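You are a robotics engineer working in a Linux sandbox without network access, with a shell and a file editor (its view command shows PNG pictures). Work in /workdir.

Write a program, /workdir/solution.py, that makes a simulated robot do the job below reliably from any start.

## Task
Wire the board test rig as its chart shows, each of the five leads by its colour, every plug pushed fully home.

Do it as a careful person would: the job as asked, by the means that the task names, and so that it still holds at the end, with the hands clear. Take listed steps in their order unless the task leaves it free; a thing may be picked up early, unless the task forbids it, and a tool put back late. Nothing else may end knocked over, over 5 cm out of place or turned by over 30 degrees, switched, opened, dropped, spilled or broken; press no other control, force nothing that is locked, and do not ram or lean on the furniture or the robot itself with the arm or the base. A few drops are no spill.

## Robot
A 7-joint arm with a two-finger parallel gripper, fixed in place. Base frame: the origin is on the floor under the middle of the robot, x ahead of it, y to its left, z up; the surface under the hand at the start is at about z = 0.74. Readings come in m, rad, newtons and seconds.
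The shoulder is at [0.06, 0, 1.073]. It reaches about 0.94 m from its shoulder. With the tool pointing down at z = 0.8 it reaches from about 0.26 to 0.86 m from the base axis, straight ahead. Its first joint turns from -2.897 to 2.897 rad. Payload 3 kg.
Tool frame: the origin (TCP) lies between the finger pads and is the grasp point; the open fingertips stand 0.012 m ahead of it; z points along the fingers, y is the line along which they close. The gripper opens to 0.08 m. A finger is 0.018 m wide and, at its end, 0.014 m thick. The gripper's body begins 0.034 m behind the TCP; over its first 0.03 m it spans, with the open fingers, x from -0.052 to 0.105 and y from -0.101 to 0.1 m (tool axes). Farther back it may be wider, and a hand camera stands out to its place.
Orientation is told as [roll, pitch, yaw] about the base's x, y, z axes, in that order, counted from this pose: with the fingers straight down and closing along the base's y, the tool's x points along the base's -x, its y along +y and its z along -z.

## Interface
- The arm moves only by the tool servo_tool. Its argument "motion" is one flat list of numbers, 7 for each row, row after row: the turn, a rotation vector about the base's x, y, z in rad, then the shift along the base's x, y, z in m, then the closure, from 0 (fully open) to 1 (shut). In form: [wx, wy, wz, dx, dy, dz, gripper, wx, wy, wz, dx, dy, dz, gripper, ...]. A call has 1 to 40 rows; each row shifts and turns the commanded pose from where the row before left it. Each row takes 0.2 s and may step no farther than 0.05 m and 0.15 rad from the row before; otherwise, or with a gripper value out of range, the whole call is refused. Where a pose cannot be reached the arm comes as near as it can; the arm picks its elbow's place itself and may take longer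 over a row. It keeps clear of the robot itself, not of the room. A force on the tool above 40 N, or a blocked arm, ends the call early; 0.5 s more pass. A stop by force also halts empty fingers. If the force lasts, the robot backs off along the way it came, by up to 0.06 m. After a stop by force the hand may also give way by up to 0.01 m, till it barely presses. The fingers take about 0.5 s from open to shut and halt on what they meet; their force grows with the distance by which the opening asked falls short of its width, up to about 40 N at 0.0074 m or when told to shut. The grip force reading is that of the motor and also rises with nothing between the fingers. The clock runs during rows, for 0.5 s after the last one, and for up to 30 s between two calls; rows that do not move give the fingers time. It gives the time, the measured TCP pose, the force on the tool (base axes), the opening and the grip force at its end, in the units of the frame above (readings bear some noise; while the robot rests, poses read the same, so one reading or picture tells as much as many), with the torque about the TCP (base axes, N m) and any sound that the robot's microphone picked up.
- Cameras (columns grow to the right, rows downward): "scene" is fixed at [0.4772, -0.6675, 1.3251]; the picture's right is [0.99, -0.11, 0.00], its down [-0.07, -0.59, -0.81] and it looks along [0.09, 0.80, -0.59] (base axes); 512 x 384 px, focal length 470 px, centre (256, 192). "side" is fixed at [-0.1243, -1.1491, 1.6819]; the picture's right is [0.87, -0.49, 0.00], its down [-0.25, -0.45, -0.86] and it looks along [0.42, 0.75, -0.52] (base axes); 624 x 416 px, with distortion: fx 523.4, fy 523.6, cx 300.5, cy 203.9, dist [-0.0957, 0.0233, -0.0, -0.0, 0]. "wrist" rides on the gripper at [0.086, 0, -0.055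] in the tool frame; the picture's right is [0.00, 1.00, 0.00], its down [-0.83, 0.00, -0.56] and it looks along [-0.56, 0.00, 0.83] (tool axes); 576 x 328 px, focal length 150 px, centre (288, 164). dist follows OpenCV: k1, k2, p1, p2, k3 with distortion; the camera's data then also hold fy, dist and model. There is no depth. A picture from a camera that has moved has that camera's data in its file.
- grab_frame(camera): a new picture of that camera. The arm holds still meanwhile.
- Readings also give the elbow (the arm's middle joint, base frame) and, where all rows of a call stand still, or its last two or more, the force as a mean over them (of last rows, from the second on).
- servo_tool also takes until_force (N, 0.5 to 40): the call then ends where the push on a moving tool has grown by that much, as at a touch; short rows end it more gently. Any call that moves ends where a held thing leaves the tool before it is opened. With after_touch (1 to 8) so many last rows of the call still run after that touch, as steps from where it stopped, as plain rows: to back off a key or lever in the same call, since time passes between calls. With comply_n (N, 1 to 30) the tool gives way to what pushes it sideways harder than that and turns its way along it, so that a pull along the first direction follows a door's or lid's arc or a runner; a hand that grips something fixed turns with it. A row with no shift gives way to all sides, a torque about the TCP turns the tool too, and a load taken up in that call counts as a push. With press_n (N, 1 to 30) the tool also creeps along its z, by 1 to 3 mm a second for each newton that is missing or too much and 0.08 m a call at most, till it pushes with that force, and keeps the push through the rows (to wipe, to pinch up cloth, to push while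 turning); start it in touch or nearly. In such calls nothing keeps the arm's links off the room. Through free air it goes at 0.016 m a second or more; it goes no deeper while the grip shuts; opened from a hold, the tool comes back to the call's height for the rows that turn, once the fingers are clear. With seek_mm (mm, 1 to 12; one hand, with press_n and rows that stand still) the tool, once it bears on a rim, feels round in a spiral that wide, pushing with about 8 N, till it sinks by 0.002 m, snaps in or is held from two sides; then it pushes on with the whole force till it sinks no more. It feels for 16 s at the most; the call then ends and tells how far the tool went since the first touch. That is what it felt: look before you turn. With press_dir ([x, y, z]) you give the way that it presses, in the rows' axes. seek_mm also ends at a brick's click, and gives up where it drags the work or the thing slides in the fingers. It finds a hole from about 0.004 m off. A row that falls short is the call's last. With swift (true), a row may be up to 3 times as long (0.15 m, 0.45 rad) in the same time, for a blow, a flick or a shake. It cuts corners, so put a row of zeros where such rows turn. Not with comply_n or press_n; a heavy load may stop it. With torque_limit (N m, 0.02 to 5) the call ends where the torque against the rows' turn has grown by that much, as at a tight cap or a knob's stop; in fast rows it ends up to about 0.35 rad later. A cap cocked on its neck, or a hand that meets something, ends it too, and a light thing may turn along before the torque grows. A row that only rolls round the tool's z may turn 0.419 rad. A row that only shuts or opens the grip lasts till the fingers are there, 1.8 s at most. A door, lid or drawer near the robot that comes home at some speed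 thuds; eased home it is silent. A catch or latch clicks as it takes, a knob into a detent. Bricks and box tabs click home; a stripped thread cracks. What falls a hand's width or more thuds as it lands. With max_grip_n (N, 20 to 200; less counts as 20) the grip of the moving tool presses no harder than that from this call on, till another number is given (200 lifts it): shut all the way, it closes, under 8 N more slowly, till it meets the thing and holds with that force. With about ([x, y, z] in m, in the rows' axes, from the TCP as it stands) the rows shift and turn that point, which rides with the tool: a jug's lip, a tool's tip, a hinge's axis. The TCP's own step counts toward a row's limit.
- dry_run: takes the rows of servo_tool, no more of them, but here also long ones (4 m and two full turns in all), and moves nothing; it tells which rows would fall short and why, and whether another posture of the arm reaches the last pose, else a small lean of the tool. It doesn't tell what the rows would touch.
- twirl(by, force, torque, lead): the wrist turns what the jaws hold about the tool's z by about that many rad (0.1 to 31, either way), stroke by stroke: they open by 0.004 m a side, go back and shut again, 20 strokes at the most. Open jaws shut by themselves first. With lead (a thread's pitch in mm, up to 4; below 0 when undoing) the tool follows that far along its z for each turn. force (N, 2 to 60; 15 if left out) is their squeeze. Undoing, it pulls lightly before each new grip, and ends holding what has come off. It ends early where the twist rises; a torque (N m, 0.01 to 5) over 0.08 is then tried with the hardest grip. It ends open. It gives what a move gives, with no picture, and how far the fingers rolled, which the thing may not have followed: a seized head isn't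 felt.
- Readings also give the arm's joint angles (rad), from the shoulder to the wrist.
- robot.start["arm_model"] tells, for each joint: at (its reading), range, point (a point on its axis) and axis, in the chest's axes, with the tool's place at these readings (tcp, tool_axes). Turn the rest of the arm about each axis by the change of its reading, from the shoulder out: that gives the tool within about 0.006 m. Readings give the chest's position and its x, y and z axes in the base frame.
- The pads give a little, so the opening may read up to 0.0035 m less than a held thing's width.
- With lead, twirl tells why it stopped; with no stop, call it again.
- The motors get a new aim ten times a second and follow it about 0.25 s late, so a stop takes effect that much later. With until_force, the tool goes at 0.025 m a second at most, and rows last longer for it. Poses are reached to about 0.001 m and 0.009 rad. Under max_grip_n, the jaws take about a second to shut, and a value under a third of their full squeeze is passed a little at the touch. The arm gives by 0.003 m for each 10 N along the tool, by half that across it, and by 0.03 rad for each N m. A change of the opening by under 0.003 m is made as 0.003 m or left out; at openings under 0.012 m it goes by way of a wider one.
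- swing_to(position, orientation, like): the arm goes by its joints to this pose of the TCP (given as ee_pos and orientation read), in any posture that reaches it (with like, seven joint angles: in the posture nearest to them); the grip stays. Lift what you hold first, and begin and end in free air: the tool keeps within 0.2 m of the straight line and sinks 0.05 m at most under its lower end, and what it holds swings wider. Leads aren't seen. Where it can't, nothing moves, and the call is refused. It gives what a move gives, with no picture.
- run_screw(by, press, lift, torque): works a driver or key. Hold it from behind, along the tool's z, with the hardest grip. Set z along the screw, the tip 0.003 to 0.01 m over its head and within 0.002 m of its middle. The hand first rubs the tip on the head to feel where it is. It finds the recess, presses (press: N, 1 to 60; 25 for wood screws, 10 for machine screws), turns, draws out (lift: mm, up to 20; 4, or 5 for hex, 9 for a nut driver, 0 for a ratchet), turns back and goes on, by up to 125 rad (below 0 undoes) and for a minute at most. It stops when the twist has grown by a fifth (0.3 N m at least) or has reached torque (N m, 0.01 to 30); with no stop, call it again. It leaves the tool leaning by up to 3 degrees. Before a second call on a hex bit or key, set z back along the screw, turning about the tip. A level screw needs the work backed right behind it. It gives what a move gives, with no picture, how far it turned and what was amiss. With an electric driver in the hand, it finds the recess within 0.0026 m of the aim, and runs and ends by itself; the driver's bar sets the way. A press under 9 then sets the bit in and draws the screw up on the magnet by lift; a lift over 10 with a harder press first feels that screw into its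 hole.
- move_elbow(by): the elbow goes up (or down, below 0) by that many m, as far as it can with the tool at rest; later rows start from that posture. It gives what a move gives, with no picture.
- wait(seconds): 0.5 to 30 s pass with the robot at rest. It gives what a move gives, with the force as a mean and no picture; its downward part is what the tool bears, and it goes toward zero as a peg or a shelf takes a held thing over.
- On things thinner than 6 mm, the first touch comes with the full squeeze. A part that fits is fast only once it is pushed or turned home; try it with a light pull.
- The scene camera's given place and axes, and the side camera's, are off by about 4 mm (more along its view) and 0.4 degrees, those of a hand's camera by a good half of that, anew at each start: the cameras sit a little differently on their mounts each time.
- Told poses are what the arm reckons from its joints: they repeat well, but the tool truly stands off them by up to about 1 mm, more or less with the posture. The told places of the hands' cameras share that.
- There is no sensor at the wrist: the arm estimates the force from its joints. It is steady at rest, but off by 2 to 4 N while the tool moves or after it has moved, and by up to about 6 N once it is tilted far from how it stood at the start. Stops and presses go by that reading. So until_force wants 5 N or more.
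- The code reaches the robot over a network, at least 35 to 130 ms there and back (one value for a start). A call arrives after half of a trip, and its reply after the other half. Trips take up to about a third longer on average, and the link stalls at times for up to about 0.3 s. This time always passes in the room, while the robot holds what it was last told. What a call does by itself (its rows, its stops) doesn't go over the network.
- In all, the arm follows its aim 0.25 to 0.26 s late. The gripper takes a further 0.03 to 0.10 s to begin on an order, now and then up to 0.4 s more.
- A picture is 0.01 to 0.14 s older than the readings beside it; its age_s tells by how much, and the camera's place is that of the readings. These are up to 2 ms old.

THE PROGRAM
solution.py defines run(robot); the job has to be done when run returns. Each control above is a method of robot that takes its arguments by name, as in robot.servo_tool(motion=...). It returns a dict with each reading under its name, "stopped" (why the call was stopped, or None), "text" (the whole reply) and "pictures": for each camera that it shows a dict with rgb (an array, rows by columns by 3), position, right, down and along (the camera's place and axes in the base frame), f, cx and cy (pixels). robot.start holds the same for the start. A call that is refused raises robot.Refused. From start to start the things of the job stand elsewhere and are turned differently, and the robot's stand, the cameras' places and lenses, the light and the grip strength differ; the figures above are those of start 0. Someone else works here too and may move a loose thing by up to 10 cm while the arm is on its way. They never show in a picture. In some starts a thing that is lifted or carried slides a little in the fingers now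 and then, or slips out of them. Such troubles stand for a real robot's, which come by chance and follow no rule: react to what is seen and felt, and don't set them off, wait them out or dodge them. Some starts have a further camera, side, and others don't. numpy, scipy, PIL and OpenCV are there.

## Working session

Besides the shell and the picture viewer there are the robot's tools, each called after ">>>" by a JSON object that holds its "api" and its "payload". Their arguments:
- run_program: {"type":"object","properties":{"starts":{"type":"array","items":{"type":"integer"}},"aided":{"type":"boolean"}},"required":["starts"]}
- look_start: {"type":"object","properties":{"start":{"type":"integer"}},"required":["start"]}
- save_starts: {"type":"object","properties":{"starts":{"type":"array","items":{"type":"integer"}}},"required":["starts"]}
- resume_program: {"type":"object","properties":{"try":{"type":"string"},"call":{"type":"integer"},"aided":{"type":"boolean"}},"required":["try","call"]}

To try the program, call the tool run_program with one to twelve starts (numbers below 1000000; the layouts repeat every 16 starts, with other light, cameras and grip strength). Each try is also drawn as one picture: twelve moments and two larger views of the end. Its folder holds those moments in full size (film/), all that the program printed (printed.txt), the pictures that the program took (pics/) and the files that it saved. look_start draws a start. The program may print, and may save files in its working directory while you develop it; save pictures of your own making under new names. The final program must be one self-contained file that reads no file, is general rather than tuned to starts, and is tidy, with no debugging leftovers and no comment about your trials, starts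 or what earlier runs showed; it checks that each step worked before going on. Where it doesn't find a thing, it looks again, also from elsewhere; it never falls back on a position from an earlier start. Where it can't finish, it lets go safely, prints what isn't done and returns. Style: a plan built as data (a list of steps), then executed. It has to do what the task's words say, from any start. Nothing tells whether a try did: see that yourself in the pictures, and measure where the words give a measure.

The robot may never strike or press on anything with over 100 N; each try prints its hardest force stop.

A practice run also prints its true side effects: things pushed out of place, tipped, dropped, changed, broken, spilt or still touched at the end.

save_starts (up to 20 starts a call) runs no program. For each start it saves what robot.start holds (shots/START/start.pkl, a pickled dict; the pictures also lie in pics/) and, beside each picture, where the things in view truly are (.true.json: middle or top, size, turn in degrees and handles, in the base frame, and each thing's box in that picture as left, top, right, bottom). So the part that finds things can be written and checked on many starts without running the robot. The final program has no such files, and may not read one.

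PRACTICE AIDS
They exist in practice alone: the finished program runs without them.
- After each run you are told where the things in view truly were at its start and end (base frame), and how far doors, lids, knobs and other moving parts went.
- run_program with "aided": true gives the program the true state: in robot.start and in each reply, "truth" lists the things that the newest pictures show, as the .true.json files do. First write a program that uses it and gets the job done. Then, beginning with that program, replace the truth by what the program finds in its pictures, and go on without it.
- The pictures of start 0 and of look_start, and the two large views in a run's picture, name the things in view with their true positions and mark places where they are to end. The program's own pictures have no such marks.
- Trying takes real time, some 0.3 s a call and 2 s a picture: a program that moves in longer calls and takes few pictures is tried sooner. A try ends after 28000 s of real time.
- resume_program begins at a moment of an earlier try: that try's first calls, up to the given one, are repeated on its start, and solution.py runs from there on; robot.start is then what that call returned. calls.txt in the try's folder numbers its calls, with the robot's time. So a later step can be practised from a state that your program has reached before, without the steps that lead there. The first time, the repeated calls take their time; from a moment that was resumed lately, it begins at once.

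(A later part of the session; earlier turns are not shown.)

```bash
cd /workdir && cat src/f_plugs.py src/g_eyes.py
```

```text
# ---------------------------------------------------------------- seeing plugs

WORK_AREA = Box(np.zeros(3), np.eye(3), np.array([-0.40, -0.62, -0.002]), np.array([0.16, 0.42, 0.0]))
EDGE_BLUR = 0.55


def chroma(rgb):
    """Hue and saturation as one complex number."""
    red, green, blue = np.moveaxis(np.asarray(rgb, np.float32), -1, 0)
    return ((red - green) + 1j * (green - blue)) / (np.maximum(np.maximum(red, green), blue) + 15)


class Picture:
    """A view with what is known of the room: where it shows the bench, and how each lead's colour stands out."""

    def __init__(self, view, room):
        self.view = view
        rows, columns = view.room.shape
        pixels = np.stack(np.meshgrid(np.arange(0.5, columns, 2), np.arange(0.5, rows, 2)), -1)
        rays = view.ray(pixels)

        def full_size(mask):
            return cv2.resize(mask.astype(np.uint8), (columns, rows), interpolation=cv2.INTER_NEAREST) > 0

        hits = [box.is_hit(view.place, rays, 0.003) for box in room.fixtures]
        area = replace(WORK_AREA, origin=room.row.foot, axes=room.row.axes).is_hit(view.place, rays, 0.0)
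        self.off_chart = full_size(area & ~hits[0]) & (view.room > 0)
        self.bench = full_size(area & ~np.any(hits, axis=0)) & (view.room > 0)
        self.chroma = chroma(cv2.GaussianBlur(view.rgb, (0, 0), 0.4))
        self.light = view.rgb.mean(axis=2)
        self.likenesses = {}

    @cached_property
    def bench_light(self):
        """How bright the bare bench would be at each pixel."""
        shown = self.bench & (np.abs(self.chroma) < 0.15)
        light = self.light
        for band in (0.45, 0.2, 0.12):
            weight = shown.astype(np.float32)
            sums = sum(share * cv2.GaussianBlur(np.dstack([light * weight, weight])[::2, ::2], (0, 0), blur)
                       for share, blur in ((1.0, 6), (0.01, 20)))
            level = cv2.resize((sums[..., 0] + 1e-5 * GREY[0]) / (sums[..., 1] + 1e-5), light.shape[::-1])
            shown &= np.abs(light / level - 1) < band
        return level

    def likeness(self, lead):
        """For each pixel how much it looks like the lead (0 to 1), and whether that can be told there."""
        if lead.name not in self.likenesses:
            plain = np.clip((0.3 - np.abs(self.chroma)) / 0.15, 0, 1)
            if lead.colour == DARK:
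                level = 0.9 * self.bench_light
                found = (level - self.light) / (0.62 * level) * plain, self.bench
            elif lead.colour == WHITE:
                level = self.bench_light
                rise = np.clip(self.view.brightest - level, 0.14 * level, 0.45 * level)
                found = (self.light - level) / rise * plain, self.bench
            else:
                share = self.chroma / chroma(lead.colour)
                found = share.real * np.clip((0.45 - np.abs(np.angle(share))) / 0.15, 0, 1), self.off_chart
            self.likenesses[lead.name] = np.clip(found[0], 0, 1.1).astype(np.float32), found[1]
        return self.likenesses[lead.name]

    def any_of(self, leads):
        names = tuple(lead.name for lead in leads)
        if names not in self.likenesses:
            self.likenesses[names] = np.max([np.multiply(*self.likeness(CHART[name])) for name in names], axis=0)
        return self.likenesses[names]


def sweep(pictures, lead, points):
    """How much the points look like the lead in all the pictures that show them; 0 if fewer than two do."""
    total, least, count = 0.0, 1.0, 0
    for picture in pictures:
        likeness, known = picture.likeness(lead)
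        shown = picture.view.sample(known.astype(np.float32), points) > 0.7
        value = picture.view.sample(likeness, points)
        total, least, count = total + value * shown, np.minimum(least, np.where(shown, value, 1.0)), count + shown
    return np.where(count >= 2, (total / np.maximum(count, 1) + least) / 2, 0.0).astype(np.float32)


def bar_filter(angle, cell):
    """A filter that answers to a plug's body lying at that angle from the rows' axis, and not to a cable."""
    rows, columns = np.meshgrid(*[span(-18, 18, cell)] * 2, indexing="ij")
    along = np.abs(rows * math.cos(angle) + columns * math.sin(angle))
    across = np.abs(columns * math.cos(angle) - rows * math.sin(angle))
    core, edges, flanks = across < 2.5, (across >= 2.5) & (across < 6), (across > 9) & (across < 13)
    parts = [(part & (along < 11)).astype(np.float32) for part in (core, edges, flanks)]
    return sum(weight * part / part.sum() for weight, part in zip((0.2, 0.8, -0.5), parts))


def thick_spots(pictures, lead, room, count=5):
    """The likeliest places of the lead's plugs, each as (middle, bearing of its length)."""
    cell, angles = 2.0, np.radians(np.arange(0, 180, 15))
    rows, columns = (span(low / MM, high / MM, cell) * MM for low, high in zip(WORK_AREA.low[:2], WORK_AREA.high[:2]))
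    back, left, _ = room.row.axes.T
    filters = [bar_filter(angle, cell) for angle in angles]
    spots = []
    for height in (0.007, 0.017, 0.028, 0.04, 0.052, 0.065, 0.08):
        points = plane(room.row.foot + UP * height, back, left, rows, columns)
        image = sweep(pictures, lead, points)
        answers = np.array([cv2.filter2D(image, -1, kernel) for kernel in filters])
        best = answers.max(axis=0)
        for cell_at in map(tuple, np.argwhere((best > 0.25) & (best == ndimage.maximum_filter(best, 9)))):
            spots.append((best[cell_at], points[cell_at], room.row.yaw + angles[answers[:, cell_at[0], cell_at[1]].argmax()]))
    kept = []
    for _, middle, yaw in sorted(spots, key=lambda spot: -spot[0]):
        if all(np.linalg.norm((middle - other) * (1, 1, 0.5)) > 0.018 for other, _ in kept):
            kept.append((middle, yaw))
    return kept[:count]


def soft_quads(pixels, quads):
    """How much each of the convex quadrangles covers each pixel, with blurred edges."""
    sides = np.roll(quads, -1, axis=1) - quads
    normals = sides[..., ::-1] * (-1, 1) / (np.linalg.norm(sides, axis=-1, keepdims=True) + 1e-9)
    normals *= np.sign(np.einsum("qd,qd->q", quads[:, 2] - quads[:, 0], normals[:, 0]) + 1e-12)[:, None, None]
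    inside = normals @ pixels.T - np.einsum("qsd,qsd->qs", normals, quads)[..., None]
    steps = 0.5 + 0.5 * np.tanh(inside / (2 * EDGE_BLUR))
    return np.maximum(steps[:, :2] + steps[:, 2:] - 1, 0).prod(axis=1)


def plug_parts(plug, view, pixels):
    """How much the body's three visible faces, the cable's end and the pin cover each pixel, and the faces' normals."""
    length, width, height = plug.kind.body
    half, middle = np.array([length, width, height]) / 2, np.array([-length / 2, 0.0, 0.0])
    eye = (view.place - plug.shoulder) @ plug.axes
    facing = np.diag(np.where(eye > middle, 1.0, -1.0))
    ring = np.array([(-1, -1), (-1, 1), (1, 1), (1, -1)])
    quads = [middle + (facing[k] + ring @ np.eye(3)[[k - 1, k - 2]]) * half for k in range(3)]
    shown = [abs(eye[k] - middle[k]) > half[k] for k in range(3)]
    across = unit([0.0, eye[2], -eye[1]])
    pin = np.abs(across[1:]) @ plug.kind.pin[1:] / 2 if plug.kind.name != "banana" else plug.kind.pin[1] / 2
    for (near, wide), (far, narrow) in (((-length, 0.003), (-length - 0.008, 0.0025)),
                                        ((-length - 0.008, 0.0019), (-length - 0.02, 0.0019)),
                                        ((0.0, pin), (plug.kind.pin[0], pin))):
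        quads.append([across * radius + (x, 0, 0)
                      for x, radius in ((near, -wide), (near, wide), (far, narrow), (far, -narrow))])
    cover = soft_quads(pixels, view.project(plug.shoulder + np.array(quads) @ plug.axes.T))
    faces = cover[:3] * np.array(shown)[:, None]
    free = np.maximum(1 - faces.sum(axis=0), 0)
    return np.vstack([faces, (cover[3] + cover[4]) * free, cover[5] * free]), facing @ plug.axes.T


class Evidence:
    """The pixels round a plug in some pictures, and how well a pose of the plug explains them."""

    def __init__(self, pictures, lead, plug, radius=0.014, anywhere=False):
        self.lead, self.patches = lead, []
        for picture in pictures:
            view = picture.view
            likeness, known = picture.likeness(lead)
            known = view.room > 0 if anywhere else known
            mask = np.zeros(known.shape, np.uint8)
            for point in (plug.middle + plug.axes[:, 0] * ahead for ahead in np.linspace(-0.021, 0.021, 8)):
                depth = (point - view.place) @ view.axes[2]
                if depth > 0.03:
                    centre = tuple(int(x) for x in view.project(point).round())
                    cv2.circle(mask, centre, math.ceil(radius * view.focal / depth), 1, -1)
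            hidden = picture.any_of(other for other in CHART.values() if other != lead and other.colour not in (DARK, WHITE)) > 0.6
            rows, columns = np.nonzero(mask & known & ~hidden)
            if len(rows) > 0.3 * mask.sum() > 0:
                self.patches.append((view, np.stack([columns, rows], -1).astype(float), likeness[rows, columns]))

    def misses(self, plug):
        """What is left of each pixel when every part of the plug is given the shade that suits it best."""
        left = []
        for view, pixels, values in self.patches:
            parts, normals = plug_parts(plug, view, pixels)
            if self.lead.colour == WHITE:
                usual = np.array([*np.clip(normals[:, 2] * 1.2, 0.0, 0.9), 0.6, 0.3, 0.0])
                firmness = np.array([3.0, 3.0, 3.0, 10.0, 1.0, 30.0])
            else:
                usual, firmness = np.array([0.95, 0.95, 0.95, 0.9, 0.0, 0.0]), np.array([30.0, 30, 30, 60, 20, 30])
            parts = np.vstack([parts, 1 - parts.sum(axis=0)])
            shades = np.linalg.solve(parts @ parts.T + np.diag(firmness), parts @ values + firmness * usual)
            left += [values - shades @ parts, np.sqrt(firmness) * (shades - usual)]
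        return np.concatenate(left)

    def score(self, plug):
        """The share of the pictures' variation that this pose explains."""
        total = sum(((values - values.mean()) ** 2).sum() for _, _, values in self.patches)
        return 1 - (self.misses(plug) ** 2).sum() / max(total, 1.0) if self.patches else -1.0

    def fit(self, make, start, leeway):
        """The best plug make(x) for numbers x near start; leeway tells how far each may stray."""
        def residuals(x):
            return np.concatenate([self.misses(make(start + x * leeway)), 0.5 * x])

        if not self.patches:
            return make(start)
        found = least_squares(residuals, np.zeros(len(start)), loss="soft_l1", f_scale=0.25, max_nfev=25,
                              ftol=1e-4, xtol=1e-3)
        return make(start + found.x * leeway)


def fit_free(evidence, plug):
    """The pose near this one that explains the evidence best."""
    return evidence.fit(lambda x: Plug.about(plug.kind, x[:3], *x[3:]),
                        np.array([*plug.middle, plug.yaw, plug.dip, plug.roll]), np.array([0.01] * 3 + [0.4] * 3))


def fit_lying(evidence, plug, table):
    """The same for a plug that lies flat on the bench."""
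    height = table + plug.kind.body[2] / 2
    return evidence.fit(lambda x: Plug.about(plug.kind, (x[0], x[1], height), x[2]),
                        np.array([*plug.middle[:2], plug.yaw]), np.array([0.01, 0.01, 0.4]))


def read_plug(evidence, guesses, table):
    """The best fit from any of the guesses, flat on the bench if that serves as well. Gives (score, plug)."""
    free = max((fit_free(evidence, guess) for guess in guesses), key=evidence.score)
    lying = max((fit_lying(evidence, replace(free, kind=kind), table) for kind in {guess.kind for guess in guesses}),
                key=evidence.score)
    plug = lying if evidence.score(lying) > evidence.score(free) - 0.025 else free
    plug = replace(plug, roll=wrap(2 * plug.roll) / 2)
    if plug.kind.name == "banana":
        plug = replace(plug, roll=wrap(4 * plug.roll) / 4)
    return evidence.score(plug), plug


def identify(pictures, lead, guess, kinds, table):
    """The best reading of a guessed plug, of any of the kinds and either way round. Gives (score, plug)."""
    plug = fit_free(Evidence(pictures, lead, guess, 0.017), guess)
    guesses = [Plug.about(kind, plug.middle, *angles) for kind in kinds
               for angles in ((plug.yaw, plug.dip), (plug.yaw + math.pi, -plug.dip))]
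    return read_plug(Evidence(pictures, lead, plug), guesses, table)



def looks_home(pictures, lead, seat):
    """Whether the pictures show the plug's rear end where it is when the plug is home."""
    out = -seat.axes[:, 0]
    evidence = Evidence(pictures, lead, seat.shifted(out * 0.018), 0.011, anywhere=seat.dip > 0)
    score, stands_out = max((evidence.score(seat.shifted(out * by)), by) for by in span(-0.003, 0.012, 0.0005))
    print(f'    look {lead.name} n{len(evidence.patches)} {score:.2f} out {stands_out * 1000:.1f}')  # dev
    return score > 0.4 and stands_out < 0.0033


def trace_cable(pictures, lead, part, length, table):
    """Follow the cable in 3-D from the rear of a plug, or of a piece of it.

    Gives the well-seen pieces, each as (how far along it lies, piece); a piece points back to where the trace began.
    """
    stride = 0.005
    bends = np.array(list(itertools.product((-0.3, -0.15, 0.0, 0.15, 0.3), repeat=2)))
    rear = -part.kind.body[0]
    paths, scores = np.array([[part.point(rear + stride), part.point(rear)]]), np.zeros(1)
    for _ in range(round(length / stride)):
        ahead = paths[:, -1] - paths[:, -2]
        left = np.cross(UP + (0.01, 0.0, 0.0), ahead)
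        frame = np.stack([ahead, left, np.cross(ahead, left)], 1)
        frame /= np.linalg.norm(frame, axis=-1, keepdims=True)
        points = paths[:, -1:] + stride * (frame[:, :1] + bends @ frame[:, 1:]) / np.hypot(1, np.hypot(*bends.T))[:, None]
        points[..., 2] = np.maximum(points[..., 2], table + CABLE.body[2] / 2)
        totals = (scores[:, None] + sweep(pictures, lead, points) - 0.8 * (bends ** 2).sum(axis=1)).ravel()
        points, order = points.reshape(-1, 3), np.argsort(-totals)
        _, distinct = np.unique((points[order] / 0.0015).round(), axis=0, return_index=True)
        kept = order[np.sort(distinct)[:200]]
        paths, scores = np.concatenate([paths[kept // len(bends)], points[kept, None]], 1), totals[kept]
    path = paths[0]
    seen = sweep(pictures, lead, path[None])[0]
    pieces = []
    for k in range(4, len(path) - 2):
        back = unit(path[k - 2] - path[k + 2])
        if seen[k - 2:k + 3].min() > 0.25:
            pieces.append((k * stride, Plug.about(CABLE, path[k], bearing(back), -math.asin(back[2]))))
    return pieces


OVERVIEWS = (
    [((-80, left, 0), 0, 22) for left in (-390, -230, -70, 90)],
    [((depth, left, 0), side, 25) for left, side in ((-420, 40), (-220, -30), (-20, 30), (200, -30))
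     for depth in (-20, -230)])


class Eyes:
    """Finds plugs with the wrist camera, and remembers the newest pictures of the bench."""

    def __init__(self, arm, room):
        self.arm, self.room = arm, room
        self.wide, self.near = [], []

    def pictures(self, sights, distance, floor):
        """Pictures of (target, side, slant) in turn, as far as the arm can take them."""
        self.arm.width = FULL_OPENING
        views = [look_at(self.arm, self.room, target, self.room.row.yaw + rad(side), rad(slant), distance, floor)
                 for target, side, slant in sights]
        return [Picture(view, self.room) for view in views if view]

    def look_closely(self, target):
        near = self.pictures([(target, -45, 30), (target, 0, 8), (target, 45, 30)], 0.2, 0.12)
        self.near = near if len(near) > 1 else near + self.wide

    def is_loose(self, plug):
        """Whether this is neither a plug in its socket nor a socket's coloured ring."""
        sockets = [self.room.seat((name, socket)) for name, model in INSTRUMENTS.items() for socket in model.sockets]
        return (all(np.linalg.norm(plug.middle - seat.middle) > 0.014 for seat in self.room.seated.values())
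                and all(np.linalg.norm(plug.middle - seat.shoulder) > 0.011 for seat in sockets))

    def candidates(self, lead, kinds):
        readings = [identify(self.wide, lead, Plug.about(kinds[0], middle, yaw), kinds[:1], self.room.table)
                    for middle, yaw in thick_spots(self.wide, lead, self.room)]
        kept = []
        for score, plug in sorted(readings, key=lambda reading: -reading[0]):
            if score > 0.5 and self.is_loose(plug) and all(np.linalg.norm(plug.middle - other.middle) > 0.012
                                                           for other in kept):
                kept.append(plug)
        return kept

    def find(self, lead):
        """The lead's loose plugs: the likeliest one, and the other if the same close pictures show it."""
        self.arm.robot.tag = 'find ' + lead.name  # dev
        kinds = [self.room.seat(end).kind for end in lead.ends if end not in self.room.seated]
        for sights in OVERVIEWS:
            sights = [(self.room.row.point(place), side, slant) for place, side, slant in sights]
            if np.linalg.norm(sights[0][0] - self.arm.point) > np.linalg.norm(sights[-1][0] - self.arm.point):
                sights.reverse()
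            self.wide = self.pictures(sights, 0.28, 0.19)
            guesses = self.candidates(lead, kinds)[:4]
            for first in guesses:
                group = [guess for guess in guesses if np.linalg.norm(guess.middle - first.middle) < 0.07][:len(kinds)]
                self.look_closely(np.mean([guess.middle for guess in group], axis=0))
                readings = [identify(self.near, lead, guess, set(kinds), self.room.table) for guess in group]
                for score, plug in readings: self.arm.robot.note(lead, plug, f'find {score:.2f}')  # dev
                plugs = [plug for score, plug in readings if score > 0.62 and self.is_loose(plug)]
                if plugs:
                    return sorted(plugs, key=lambda plug: self.room.gap(plug.middle))
        return []

    def cable_behind(self, lead, plug):
        """Pieces of cable that lead to this plug, each with its distance from it."""
        return trace_cable(self.near, lead, plug, 0.16, self.room.table)

    def cable_beyond(self, lead, seat):
        """The same for a plug that is out of sight, by following the cable from the lead's other end."""
        far = [(along, piece) for along, piece in trace_cable(self.wide, lead, seat, lead.length - 0.08, self.room.table)
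               if self.room.gap(piece.middle) > 0.03]
        if len(far) < 10:
            return []
        along, start = far[-10]
        self.look_closely(start.middle)
        return [(max(0.0, lead.length - 0.06 - along - farther), Plug.about(CABLE, piece.middle, piece.yaw + math.pi))
                for farther, piece in trace_cable(self.near, lead, start, 0.08, self.room.table)]

    def confirm(self, lead, plug):
        """Look at the plug from just above it. Gives its pose, if it still lies where it was seen."""
        self.arm.robot.tag = 'hover ' + lead.name  # dev
        picture = Picture(self.arm.look(), self.room)
        alone = Evidence([picture], lead, plug)
        if alone.patches and alone.score(plug) < 0.4:
            raise Trouble("the plug is no longer where it was")
        score, plug = read_plug(Evidence(self.near + [picture], lead, plug), [plug], self.room.table)
        self.arm.robot.note(lead, plug, f'refit {alone.score(plug):.2f} {score:.2f}')  # dev
        return plug

    def clutter(self, pictures, points, plug):
        """Which of the points (a 2-D array) all the pictures show as taken by some lead, this plug aside."""
        least, count = 1.0, 0
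        for picture in pictures:
            view = picture.view
            shown = view.sample(picture.bench.astype(np.float32), points) > 0.7
            shown &= ~Box.around(plug).is_hit(view.place, points - view.place, 0.002)
            value = view.sample(picture.any_of(CHART.values()), points)
            least, count = np.minimum(least, np.where(shown, value, 1.0)), count + shown
        return (least > 0.45) & (count >= 2)

    def in_fingers_way(self, plug, hold):
        """How many square millimetres of other leads lie where the fingers would come down and close."""
        pose = hold.pose_for(plug)
        ahead, left = heading(pose.yaw), pose.axes[:, 1]
        corners = pose.point + np.array([(x, 0, z) for x in (-0.009, 0.009) for z in (0.012, -0.02)]) @ pose.axes.T
        lowest = corners[corners[:, 2].argmin()]
        beside = span(plug.kind.body[1] / 2 + 0.003, jaw_width(plug.kind) / 2 + 0.015, MM)
        area = 0
        for height in (0.002, 0.007, 0.014, 0.024):
            rise = self.room.table + height + 0.003 - lowest[2]
            if rise > 0:
                level = [(corner - pose.point) @ ahead for corner in corners if corner[2] < lowest[2] + rise]
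                along = span(min(level) - min(rise, 0.005), max(level) + min(rise, 0.005), MM)
                origin = np.array([*pose.point[:2], self.room.table + height])
                points = plane(origin, ahead, left, along, np.concatenate([-beside, beside]))
                area = max(area, int(self.clutter(self.near, points, plug).sum()))
        return area

    def bench_free(self, place, plug):
        """Whether no lead, the given plug aside, lies round this place."""
        points = plane(place.middle * (1, 1, 0) + UP * (self.room.table + 0.003), place.axes[:, 0], place.axes[:, 1],
                       span(-0.026, 0.03, 0.002), span(-0.03, 0.03, 0.002))
        return self.clutter(self.wide, points, plug).sum() < 4

    def doubtful(self, ends):
        """Those of these neighbouring sockets in which the plug is not seen to be home."""
        self.arm.robot.tag = 'check ' + ends[0][0]  # dev
        upright = self.room.seated[ends[0]].dip > 0
        target = np.mean([self.room.seated[end].middle for end in ends], axis=0)
        doubtful, pictures = ends, []
        for sides in ((-30, 30), (0,)):
            if doubtful:
                pictures += self.pictures([(target, side, 62 if upright else 25) for side in sides], 0.17, 0.15)
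                doubtful = [end for end in doubtful if not looks_home(pictures, LEAD_IN[end], self.room.seated[end])]
        return doubtful
```

```bash
cd /workdir && cat src/h_job.py
```

```text
# ---------------------------------------------------------------- handling plugs

TIP_GAP = 0.0012
OVER_CABLES = 0.0045
HOVER = 0.04
SNAG_FORCE = 14
PROBES = ((0, 0), (0, 1.5), (0, -1.5), (1.4, 0), (-1.4, 0), (0, 3), (0, -3), (1.4, 2), (-1.4, -2), (-1.4, 2), (1.4, -2))


def fingertip_drop(tilt):
    """How far the fingers reach below the grasp point."""
    return 0.012 * math.cos(tilt) + 0.009 * abs(math.sin(tilt))


def fingertips(pose):
    """The height of the fingers' lowest edge."""
    return pose.point[2] - fingertip_drop(pose.tilt)


def wrist_twist(pose):
    """How far the wrist is turned from the middle of its range."""
    return abs(pose.yaw - bearing(pose.point) - rad(45))


def hold_on(kind, slope, back, tip_gap=TIP_GAP):
    """The hold (degrees, mm) that takes a lying plug with the fingertips tip_gap over the bench."""
    tilt = rad(min(slope, 180 - slope))
    return Hold.of(rad(slope), back * MM, fingertip_drop(tilt) + tip_gap - kind.body[2] / 2)


def working_holds(kind):
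    """Holds in which a plug can be pushed home, the best first."""
    if kind.name == "banana":
        return [hold_on(kind, 45, back) for back in (20, 24)]
    return [hold_on(kind, slope, back) for back in (15, 19) for slope in (180, 165)]


def shifting_holds(kind):
    """Holds that serve to lay a plug, or a piece of cable, elsewhere."""
    if kind == CABLE:
        return [hold_on(kind, slope, 8, -0.003) for slope in (180, 0)]
    return [hold_on(kind, slope, back, gap)
            for gap in (TIP_GAP, OVER_CABLES) for back in (14, 22, 5) for slope in (180, 0, 20, 160)]


def jaw_width(kind):
    return max(kind.body[1] + 0.009, 0.016)


def standing_off(seat, gap):
    """The plug drawn back from its seat until its tip is gap before the socket."""
    return seat.shifted(-seat.axes[:, 0] * (seat.kind.pin[0] + gap))


def approach_gap(end):
    return 0.03 if INSTRUMENTS[end[0]].size[2] > 60 else 0.015


@dataclass(frozen=True)
class Grasp:
    """A hold on a part of a lead: on a plug, or on a piece of cable that lies behind (m) its plug."""
    lead: Lead
    part: Plug
    hold: Hold
    behind: float = 0.0

    @property
    def pose(self):
        return self.hold.pose_for(self.part)

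    @property
    def cargo(self):
        return cargo_points(self.hold, self.part.kind)


class Planner:
    """Chooses grasps, ways and places that the hand has room for and the arm can reach."""

    def __init__(self, arm, room, eyes):
        self.arm, self.room, self.eyes = arm, room, eyes
        self.tried, self.parked = [], []

    def fits(self, grasp):
        return min(self.room.clearance(grasp.pose.shifted(UP * rise), jaw_width(grasp.part.kind))
                   for rise in (0, HOVER)) > 0.003

    def times_tried(self, grasp):
        """How often the fingers have gone for this lead at this very spot."""
        return sum(other.lead == grasp.lead and np.linalg.norm(other.pose.point - grasp.pose.point) < 0.006
                   for other in self.tried)

    def way_to(self, grasp):
        way = self.room.route(self.arm.aim, grasp.pose.shifted(UP * HOVER), jaw_width(grasp.part.kind), 0.15)
        return way if way and self.arm.can_reach(*way, grasp.pose) else None

    def seats_for(self, end, hold):
        """Poses for the plug in its socket that leave the hand room, the best first."""
        upright = self.room.seat(end).dip > 0
        rated = []
        for swivel in np.radians((0, 15, -15, 30, -30, 45, -45, 60, -60) if upright else (0,)):
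            seat = self.room.seat(end, swivel)
            gap = min(self.room.clearance(hold.pose_for(plug), seat.kind.body[1] + 0.005)
                      for plug in (seat, standing_off(seat, 0.01)))
            if gap > 0.001:
                rated.append((min(gap, 0.004) - 0.002 * abs(swivel), seat))
        return [seat for _, seat in sorted(rated, key=lambda pair: -pair[0])]

    def carry(self, grasp, end, before=()):
        """A seat and the way to it, from the last of the poses before or else from where the tool is; or None."""
        start, hold = before[-1] if before else self.arm.aim, grasp.hold
        for seat in self.seats_for(end, hold):
            goal = hold.pose_for(standing_off(seat, approach_gap(end)))
            over_others = np.linalg.norm(goal.point - start.point) > 0.25 and grasp.lead.length > 0.4 and seat.dip > 0
            way = self.room.route(start, goal, seat.kind.body[1], 0.16 if over_others else 0.04, grasp.cargo)
            if way and self.arm.can_reach(*before, *way, hold.pose_for(seat.shifted(seat.axes[:, 0] * 0.012))):
                return seat, way
        return None

    def working_grasp(self, lead, plugs, ends):
        """A grasp in which a plug can be both picked up and pushed home in one of the sockets, or None."""
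        for plug, end in itertools.product(plugs, ends):
            for hold in working_holds(plug.kind) if plug.kind == self.room.seat(end).kind else ():
                grasp = Grasp(lead, plug, hold)
                print('      try', self.fits(grasp), self.eyes.in_fingers_way(plug, hold), self.times_tried(grasp))  # dev
                if self.fits(grasp) and self.eyes.in_fingers_way(plug, hold) < 10 and self.times_tried(grasp) < 2:
                    way = self.way_to(grasp)
                    if way and self.carry(grasp, end, way + [grasp.pose]):
                        return grasp
        return None

    def shifting_grasp(self, lead, plugs):
        """The grasp, on a plug or else on its cable, that meets the least of other leads."""
        parts = [(0.0, plug) for plug in plugs]
        for plug in plugs:
            parts += self.eyes.cable_behind(lead, plug)[::2]
        for end in lead.ends if not plugs else ():
            if end in self.room.seated:
                parts += self.eyes.cable_beyond(lead, self.room.seated[end])[::2]
        rated = []
        for behind, part in parts:
            for rank, hold in enumerate(shifting_holds(part.kind)):
                grasp = Grasp(lead, part, hold, behind)
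                if self.fits(grasp):
                    twist = max(0.0, wrist_twist(grasp.pose) - rad(90))
                    cost = self.eyes.in_fingers_way(part, hold) + 0.6 * rank + 5 * twist + 80 * self.times_tried(grasp)
                    rated.append((cost + (50 + 400 * behind if part.kind == CABLE else 0), grasp))
        for cost, grasp in sorted(rated, key=lambda pair: pair[0]):
            if self.way_to(grasp):
                print('    shift grasp', grasp.part.kind.name, grasp.behind, round(cost), round(math.degrees(grasp.hold.slope)), grasp.hold.shoulder * 1000)  # dev
                return grasp
        raise Trouble("the plug lies where the fingers cannot take it" if plugs else "the plug was not found")

    def is_handy(self, place):
        """Whether a plug that is laid there can be picked up for its socket, even if its cable turns it a little."""
        for by in np.radians((0, -35, 35)):
            pose = working_holds(place.kind)[0].pose_for(Plug.about(place.kind, place.middle, place.yaw + by))
            outward = math.cos(pose.yaw - bearing(pose.point)) * math.sin(pose.tilt)
            wrist = np.linalg.norm(pose.point[:2]) - 0.2 * outward
            if not (wrist_twist(pose) < rad(150) and 0.42 < wrist < 0.78
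                    and self.room.gap(pose.point + HAND_BODY @ pose.axes.T) > 0.02):
                return False
        return True

    def parking_places(self, grasp, near):
        """Poses on the free bench for the held part that leave its plug handy, the best first.

        A cable turns its plug to point away from the lead's other end, and a plug trails behind a dragged cable.
        """
        part, trailing = grasp.part, min(grasp.behind, 0.1)
        anchors = [self.room.seated[end].point(-0.06) for end in grasp.lead.ends if end in self.room.seated]
        used = [place for lead, place in self.parked if lead == grasp.lead]
        rated = []
        for depth, left in itertools.product(range(-300, -80, 30), range(-480, 331, 30)):
            middle = self.room.row.point((depth, left, 0)) + UP * part.kind.body[2] / 2
            remote = 0.5 * np.linalg.norm(middle - part.middle) + np.linalg.norm(middle - near)
            remote += 0.1 * sum(np.linalg.norm(middle - place) < 0.05 for place in used)
            for swing in np.radians(range(-150, 181, 30)):
                yaw = part.yaw + swing
                if all(np.linalg.norm(middle - heading(yaw) * 0.05 - anchor) < grasp.lead.length - grasp.behind - 0.1
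                       for anchor in anchors):
                    strain = 0.04 * sum(abs(wrap(bearing(middle - anchor) - yaw)) for anchor in anchors)
                    strain += 0.06 * abs(swing) + trailing * abs(wrap(bearing(part.middle - middle) - yaw))
                    rated.append((remote + strain, middle, yaw))
        for _, middle, yaw in sorted(rated, key=lambda entry: entry[0]):
            plug = Plug.about(part.kind, middle + heading(yaw) * trailing, yaw)
            if self.is_handy(plug) and self.eyes.bench_free(plug, part):
                yield Plug.about(part.kind, middle, yaw)

    def way_to_park(self, grasp, near):
        """The way on which the held part is laid down on a free place of the bench."""
        for place in itertools.islice(self.parking_places(grasp, near), 60):
            goal = replace(grasp.hold.pose_for(place), yaw=grasp.pose.yaw + place.yaw - grasp.part.yaw)
            goal = goal.shifted(UP * max(0.0, self.room.table + TIP_GAP - fingertips(goal)))
            if self.room.clearance(goal, jaw_width(place.kind)) > 0.003:
                way = self.room.route(self.arm.aim, goal.shifted(UP * 0.01), self.arm.opening, 0.05, grasp.cargo)
                if way and self.arm.can_reach(*way, goal):
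                    print('    aside', ((place.middle - self.room.row.foot) @ self.room.row.axes * 1000).round(), round(math.degrees(place.yaw - grasp.part.yaw)))  # dev
                    self.parked.append((grasp.lead, place.middle))
                    return way + [goal]
        raise Trouble("there is no free place to lay the plug")


class Wiring:
    """The steps of the job, and the skills that they are made of."""

    def __init__(self, robot):
        self.arm = Arm(robot)
        self.room = self.eyes = self.planner = self.held = None
        self.verified = set()

    def lower_beside(self, goal, tip_gap):
        """Bring the open fingers down to goal. Gives whether they got there without meeting anything."""
        arm, table = self.arm, self.room.table
        goal = goal.shifted(UP * max(0.0, table + tip_gap - fingertips(goal)))
        arm.go(goal.shifted(UP * HOVER))
        arm.go(goal.shifted(UP * 0.015), step=0.01)
        arm.settle(goal.shifted(UP * 0.008))
        if fingertips(goal) < table + 0.003:
            arm.move(goal.shifted(-UP * 0.006), step=0.0012, until_force=5)
            print('    touch', round((fingertips(arm.pose) - table) * 1000, 1))  # dev
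            free = fingertips(arm.pose) < table + 0.0025
            arm.settle(goal.at_height(arm.point[2] + tip_gap - 0.0004))
        else:
            free = arm.move(goal, step=0.002, until_force=6)
            arm.settle(goal if free else goal.at_height(arm.point[2] + 0.001))
        return free

    def pick_up(self, grasp):
        """Grip the part and note how it sits in the fingers. Gives whether it is a plug that is held squarely."""
        arm, lead, part = self.arm, grasp.lead, grasp.part
        way = self.planner.way_to(grasp)
        if not way:
            raise Trouble("there is no way to the plug")
        self.planner.tried.append(grasp)
        arm.width = jaw_width(part.kind) + 0.004 * abs(math.sin(2 * part.roll))
        arm.go(*way)
        if part.kind != CABLE:
            part = self.eyes.confirm(lead, part)
        free = self.lower_beside(grasp.hold.pose_for(part), 0.0005 if part.kind == CABLE else TIP_GAP)
        if fingertips(arm.pose) > part.middle[2] + part.kind.body[2] / 2 - 0.002:
            raise Trouble("the fingers did not get down beside the plug")
        arm.grip(0.0)
        print('    grip', arm.opening, arm.robot.last['grip_force'])  # dev
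        if not arm.is_holding():
            raise Trouble("the fingers closed on nothing")
        kinds = [self.room.seat(end).kind for end in lead.ends] if part.kind != CABLE else ()
        felt = [kind for kind in kinds if abs(arm.opening - kind.body[1]) < 0.0008]
        if felt:
            part = Plug.about(felt[0], part.middle, part.yaw, part.dip)
        self.held = replace(grasp, part=part, hold=grasp.hold.as_gripped(arm, part))
        return bool(free and felt)

    def carry(self, way):
        """Take the held part along the way; a snag or a slip ends it."""
        self.arm.go(*way, step=0.015, swing=0.08, until_force=SNAG_FORCE)
        if not self.arm.is_holding():
            raise Trouble("the plug slipped out of the fingers")

    def let_go(self, retreat):
        self.arm.grip(self.arm.opening + 0.006)
        self.held = None
        self.arm.go(self.arm.aim.shifted(retreat * 0.03), step=0.008)
        self.arm.go(self.arm.aim.shifted(retreat * 0.03 + UP * 0.02), step=0.015)

    def lay_down(self, near):
        """Lay the held part on the bench, so that its plug can be taken for its socket."""
        *way, goal = self.planner.way_to_park(self.held, near)
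        self.carry(way)
        self.arm.move(goal, step=0.004, until_force=6)
        self.let_go(UP)

    def press_in(self, seat, hold):
        """Push the plug along the socket's axis, and ease off again. Gives how far its pin went in."""
        arm, along, pin = self.arm, seat.axes[:, 0], seat.kind.pin[0]
        home, idle = hold.pose_for(seat).point, arm.force
        log = []  # dev
        for _ in range(25):
            depth, force = pin - (home - arm.point) @ along, (idle - arm.force) @ along
            log.append(f'{depth * 1000:.1f}:{force:.0f}')  # dev
            wanted = 21 if depth > pin - 0.0015 or depth < 0.002 else 30
            if force > wanted or depth > pin + 0.003:
                break
            stride = np.clip((wanted + 2 - force) / 3000, 0.0007, 0.003)
            if not arm.move(arm.aim.shifted(along * stride)):
                break
        print('    push', ' '.join(log), '| side', ((arm.point - home) @ seat.axes * 1000).round(1)[1:], ((arm.force - idle) @ seat.axes).round()[1:])  # dev
        arm.move(replace(arm.aim, point=arm.point))
        return depth

    def push_home(self, seat, hold):
        """Feel for the socket and push the plug into it."""
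        for left, above in PROBES:
            trial = seat.shifted(seat.axes @ (0.0, left * MM, above * MM))
            self.arm.settle(hold.pose_for(standing_off(trial, 0.003)))
            if self.press_in(trial, hold) > seat.kind.pin[0] - 0.002:
                return
            self.arm.go(hold.pose_for(standing_off(trial, 0.003)), step=0.005)
        self.arm.go(hold.pose_for(standing_off(seat, 0.012)), step=0.005)
        raise Trouble("the plug did not go in")

    def make_fast(self, end, seat, hold):
        """With the fingers round a plug in its socket, take hold anew and push, until the plug goes no farther."""
        arm, along = self.arm, seat.axes[:, 0]
        self.held = None
        self.room.seated.pop(end, None)
        for _ in range(3):
            arm.grip(seat.kind.body[1] + 0.005)
            arm.go(arm.aim.shifted(along * ((hold.pose_for(seat).point - arm.point) @ along - 0.003)), step=0.005)
            arm.grip(0.0)
            if not arm.is_holding():
                raise Trouble("the plug is not in its socket")
            if self.press_in(seat, hold.as_gripped(arm, seat)) < seat.kind.pin[0] + 0.0015:
                break
        self.room.seated[end] = seat
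        self.let_go(-arm.axes[:, 2])

    def insert(self, ends):
        """Take the held plug to one of these sockets and push it home. Gives whether there was a way to one."""
        lead, hold = self.held.lead, self.held.hold
        for end in ends:
            carry = self.room.seat(end).kind == self.held.part.kind and self.planner.carry(self.held, end)
            if carry:
                seat, way = carry
                self.carry(way)
                self.arm.robot.tag = 'hand ' + lead.name; self.arm.look()  # dev
                self.arm.robot.note(lead, hold.plug_at(self.arm.pose, seat.kind), f'in hand {self.arm.opening} {end[1]} sw {math.degrees(wrap(2 * (seat.yaw - self.room.row.yaw)) / 2):.0f}')  # dev
                self.push_home(seat, hold)
                self.make_fast(end, seat, hold)
                return True
        return False

    def push_again(self, end):
        """Go back to a plug that should be in this socket, and make sure of it by feel."""
        arm, room = self.arm, self.room
        before = room.seated.pop(end)
        hold = working_holds(before.kind)[0]
        seats = self.planner.seats_for(end, hold)
        room.seated[end] = before
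        arm.width = before.kind.body[1] + 0.006
        for seat in sorted(seats, key=lambda seat: abs(wrap(seat.yaw - before.yaw))):
            goal = hold.pose_for(seat.shifted(-seat.axes[:, 0] * 0.003))
            way = room.route(arm.aim, goal.shifted(-goal.axes[:, 2] * 0.04), arm.width, 0.15)
            if way and arm.can_reach(*way, goal):
                arm.go(*way)
                arm.go(goal, step=0.003, until_force=8)
                return self.make_fast(end, seat, hold)
        raise Trouble("there is no way to the plug")

    def in_front_of(self, point):
        return self.room.row.point((-130, (point - self.room.row.foot) @ self.room.row.axes[:, 1] / MM, 0))

    def recover(self):
        """Lay down whatever is held, and take the open hand up and back to its first posture."""
        arm = self.arm
        try:
            if self.held and arm.is_holding():
                self.lay_down(self.in_front_of(arm.point))
        except Trouble:
            arm.move(arm.aim.at_height(self.room.table + fingertip_drop(arm.aim.tilt) + 0.004), until_force=6)
        self.held = None
        arm.grip(max(arm.opening + 0.006, 0.016))
        arm.move(arm.aim.shifted(UP * 0.03), step=0.008)
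        self.stand_clear()

    # the steps that a plan is made of

    def survey(self):
        if not self.room:
            self.room = survey(self.arm)
            self.eyes = Eyes(self.arm, self.room)
            self.planner = Planner(self.arm, self.room, self.eyes)
            _pk.dump(({n:(p.foot,p.yaw) for n,p in self.room.placements.items()},self.arm.mount),open('rig.pkl','wb'))  # dev
            print('RIG', self.room.row.foot, round(math.degrees(self.room.row.yaw), 1))  # dev

    def connect(self, colour, *which):
        """Push the lead's loose plugs home in these of its two sockets."""
        lead, shifts = CHART[colour], 0
        while ends := [lead.ends[k] for k in which if lead.ends[k] not in self.room.seated]:
            plugs = self.eyes.find(lead)
            working = self.planner.working_grasp(lead, plugs, ends)
            square = self.pick_up(working or self.planner.shifting_grasp(lead, plugs))
            if not (working and square and self.insert(ends)):
                self.lay_down(self.in_front_of(self.room.seat(ends[0]).shoulder))
                shifts += 1
                if shifts > 4:
                    raise Trouble("the plug does not stay where it can be taken")

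    def set_aside(self, colour, place):
        """Lay the lead's loose plug near this place (mm, in the row's axes), out of the other leads' way."""
        lead = CHART[colour]
        if sum(end in self.room.seated for end in lead.ends) == 1:
            self.pick_up(self.planner.shifting_grasp(lead, self.eyes.find(lead)))
            self.lay_down(self.room.row.point(place))

    def inspect(self):
        """Look at every plug in its socket, and push again those that are not seen to be home."""
        self.verified.clear()
        faces = {}
        for end, seat in sorted(self.room.seated.items(), key=lambda item: item[1].middle @ self.room.row.axes[:, 1]):
            faces.setdefault((end[0], seat.dip), []).append(end)
        for ends in faces.values():
            for end in self.eyes.doubtful(ends):
                self.push_again(end)
            self.verified.update(ends)

    def stand_clear(self):
        """Take the hand up and away from the rig, into the posture in which the arm began."""
        arm = self.arm
        way = self.room and self.room.route(arm.aim, REST, arm.width, 0.2)
        if arm.move(*(way or [arm.aim.at_height(REST.point[2]), REST])):
            arm.unwind()


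# ---------------------------------------------------------------- the plan

REST = Pose(np.array([0.48, 0.0, 1.02]), 0.0)
ATTEMPTS, ROUNDS = 4, 3
ATTEMPTS = 2  # dev
PLAN = [
    ("survey",),
    ("connect", "black", 0),
    ("set_aside", "black", (-150, 290, 0)),
    ("connect", "blue", 0, 1),
    ("connect", "white", 0, 1),
    ("connect", "red", 0),
    ("connect", "red", 1),
    ("connect", "yellow", 1),
    ("connect", "yellow", 0),
    ("connect", "black", 0, 1),
    ("inspect",),
    ("stand_clear",),
]


def carry_out(job, step):
    """Do one step of the plan, starting it anew after a trouble."""
    name, *arguments = step
    for _ in range(ATTEMPTS):
        print(name, *arguments, job.arm.robot.last['clock'])  # dev
        try:
            return getattr(job, name)(*arguments)
        except (Trouble, job.arm.robot.Refused) as trouble:
            print(f"Trouble in step {step}: {trouble}")
            job.recover()


def run(robot):
    robot = _Spy(robot)  # dev
    job = Wiring(robot)
    robot.w = job  # dev
    for _ in range(ROUNDS):
        for step in PLAN:
            carry_out(job, step)
            if not job.room:
                break
        missing = [f"{lead.name} lead in {' '.join(end)}" for end, lead in LEAD_IN.items() if end not in job.verified]
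        if not missing:
            break
        break  # dev
    print("Not done: " + "; ".join(missing) if missing else "All ten plugs are home.")
    print('END', robot.last['clock'], '\n.' + ' ' * 2500 + '.')  # dev
```

```bash
cd /workdir && cat dev_hook.py dev.py t_v.py show.py pl.sh mkres.py; ls runs
```

```text
import pickle as _pk, time as _time
np.set_printoptions(precision=4,suppress=True,linewidth=200)
class _Spy:
    def __init__(s,r): s._r=r; s.start=r.start; s.Refused=r.Refused; s.n=0; s.last=r.start; s.truth=r.start.get('truth'); s.tag=''
    def __getattr__(s,k):
        f=getattr(s._r,k)
        def g(**a):
            d=f(**a)
            if k=='grab_frame':
                s.truth=d.get('truth'); P=d['pictures'][a['camera']]
                _pk.dump(dict(P=P,p=s.last['ee_pos'],ori=s.last['orientation'],o=s.last['opening'],q=s.last['joint angles'],truth=s.truth,tag=s.tag,t=s.last['clock']),open(f'v{s.n:03d}.pkl','wb')); s.n+=1
            elif 'ee_pos' in d:
                s.last=d
                if d['stopped'] and 'as much as was asked' not in d['stopped']: print('    [stop]',d['clock'],d['stopped'][:90])
            return d
        return g

def truth_plugs(truth,lead):
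    out=[]
    for t in truth or ():
        if t['name'].startswith(lead.name) and 'plug' in t['name']:
            kind=PLUG_KINDS['banana' if 'banana' in t['name'] else 'wide' if 'wide' in t['name'] else 'small']
            p=Plug(kind,np.array(t['centre']),rad(t['yaw']+90),rad(90-t['tilt']))
            out.append(p.shifted(p.axes[:,0]*(kind.body[0]+0.008-kind.pin[0])/2))
    return out
def centre(p): return p.point((p.kind.pin[0]-p.kind.body[0]-0.008)/2)
def _note(s,lead,p,txt):
    T=truth_plugs(s.truth,lead); row=s.w.room.row; out=''
    if T:
        t=min(T,key=lambda t:np.linalg.norm(centre(t)-centre(p)))
        out=f"true-est {((centre(t)-centre(p))@p.axes*1000).round(1).tolist()} yaw {math.degrees(wrap(t.yaw-p.yaw)):.0f} dip {math.degrees(t.dip):.0f}{'' if t.kind==p.kind else ' KIND'}"
    print(f"    {txt} {p.kind.name} {((p.middle-row.foot)@row.axes*1000).round().astype(int).tolist()} y{math.degrees(wrap(p.yaw-row.yaw)):.0f} d{math.degrees(p.dip):.0f} r{math.degrees(p.roll):.0f} #{s.n-1}",out)

_Spy.note=_note
from tools import *
import lib, glob, math
from lib import *
def rig(run):
    pl,mount=L(f'runs/{run}/rig.pkl'); return Room({n:Placement(*p) for n,p in pl.items()}),mount
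def view(run,k,mount):
    d=L(f'runs/{run}/v{k:03d}.pkl'); v=View(d['P'],mount,d['o']); v.d=d; return v
def u8(rgb): return np.clip(rgb,0,255).astype(np.uint8)[...,::-1].copy()
import time
exec(open('dev_truth.py').read().split('def run')[0].split('\n',1)[1] if False else open('dev_truth.py').read())
def tags(run):
    out={}
    for f in sorted(glob.glob(f'runs/{run}/v*.pkl')): out.setdefault(L(f)['tag'],[]).append(int(f[-7:-4]))
    return out
def err(p,T):
    t=min(T,key=lambda t:np.linalg.norm(t.middle-p.middle))
    c=lambda q:q.point((q.kind.pin[0]-q.kind.body[0])/2)
    return t,((p.shoulder-t.shoulder)@t.axes*1000).round(1),round(math.degrees(wrap(p.yaw-t.yaw)),1)
def draw(im,v,p,col=(0,255,0),s=1,o=(0,0)):
    L_,w,h=p.kind.body
    for z in (h/2,):
        q=np.array([p.point(a,b,z) for a,b in ((0,-w/2),(0,w/2),(-L_,w/2),(-L_,-w/2))])
        cv2.polylines(im,[(((v.project(q)-o+0.5)*s-0.5)*16).astype(np.int32)],True,col,1,cv2.LINE_AA,4)
    cv2.polylines(im,[(((v.project(np.array([p.point(0),p.point(p.kind.pin[0])]))-o+0.5)*s-0.5)*16).astype(np.int32)],False,col,1,cv2.LINE_AA,4)
def groups(run,prefix):
    out=[];last=None
    for f in sorted(glob.glob(f'runs/{run}/v*.pkl')):
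        t=L(f)['tag']
        if t.startswith(prefix):
            if t!=last: out.append((t.split()[1],[]))
            out[-1][1].append(int(f[-7:-4]))
        last=t
    return out
def seats_true(room,truth):
    out={}
    for lead in CHART.values():
        for t in truth_plugs(truth,lead.name and lead):
            for end in lead.ends:
                s=room.seat(end)
                if np.linalg.norm(centre(t)-centre(s))<0.008:
                    out[end]=(lead,room.seat(end,wrap(4*(t.yaw-s.yaw))/4) if s.dip>0 else s,(centre(s)-centre(t))@s.axes[:,0])
    return out
from dev import *
import sys
# t_v.py RUN lead n... : picture crop + likeness
run=sys.argv[1]; lead=CHART[sys.argv[2]]; room,mount=rig(run); ims=[];ls=[]
for k in sys.argv[3:]:
    v=view(run,int(k),mount); p=Picture(v,room); l,kn=p.likeness(lead)
    ims.append(up(u8(v.rgb)[90:230,200:376],2)); x=np.dstack([l*230]*3); x[~kn,0]=120; ls.append(up(u8(x)[90:230,200:376],2))
mont(ims+ls,len(ims),'v/m.png')
import sys,glob
from tools import *
# show.py RUN list | show.py RUN scale cols n1 n2 ...
run=sys.argv[1]
if sys.argv[2]=='list':
    last=None
    for f in sorted(glob.glob(f'runs/{run}/v*.pkl')):
        d=L(f)
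        if d['tag']!=last: print(f[-7:-4],d['tag'],round(d['t']),end=' | ')
        last=d['tag']
else:
    sc=float(sys.argv[2]); ims=[]
    for k in sys.argv[4:]:
        im=bgr(f'runs/{run}/v{int(k):03d}.pkl')
        if sc>1: 
            w=int(288/sc);h=int(150/sc); im=im[max(0,150-h):150+h,288-w:288+w]; im=up(im,sc)
        else: im=im[:290].copy()
        cv2.putText(im,k,(3,18),0,0.6,(0,255,0),2); ims.append(im)
    mont(ims,int(sys.argv[3]),'v/m.png')
#!/bin/bash
# short log: ./pl.sh RUN [grep -v pattern]
cut -c1-150 runs/$1/printed.txt | grep -v "${2:-^    seated\|^    touch 0\.\|^    refit\|^\. }" | sed 's/true-est//; s/banana/b/; s/  */ /g'
# mkres.py RUN : prints code that rebuilds a Wiring with that run's rig (for resume_program experiments)
import sys
from tools import *
pl,mount=L(f'runs/{sys.argv[1]}/rig.pkl')
print("def make_job(robot):\n    robot=_Spy(robot); job=robot.w=Wiring(robot)")
print("    job.room=Room({"+", ".join(f"{n!r}:Placement(np.array({p[0].tolist()}),{float(p[1])})" for n,p in pl.items())+"})")
print(f"    job.arm.mount=np.array({mount.tolist()})")
print("    job.eyes=Eyes(job.arm,job.room); job.planner=Planner(job.arm,job.room,job.eyes)")
print("    _pk.dump(({n:(p.foot,p.yaw) for n,p in job.room.placements.items()},job.arm.mount),open('rig.pkl','wb'))")
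print("    return job")
002_start0
003_start0
004_start0
005_start0
006_start1
007_start0
007_start1
007_start2
007_start3
007_start4
007_start5
007_start6
007_start7
008_start0
009_start0
010_start0
011_start18
011_start21
011_start25
011_start26
011_start30
011_start4
012_start25
012_start26
012_start30
012_start4
013_start0
014_start0
015_start0
015_start9
016_start0
017_start2
017_start4
017_start5
017_start9
```

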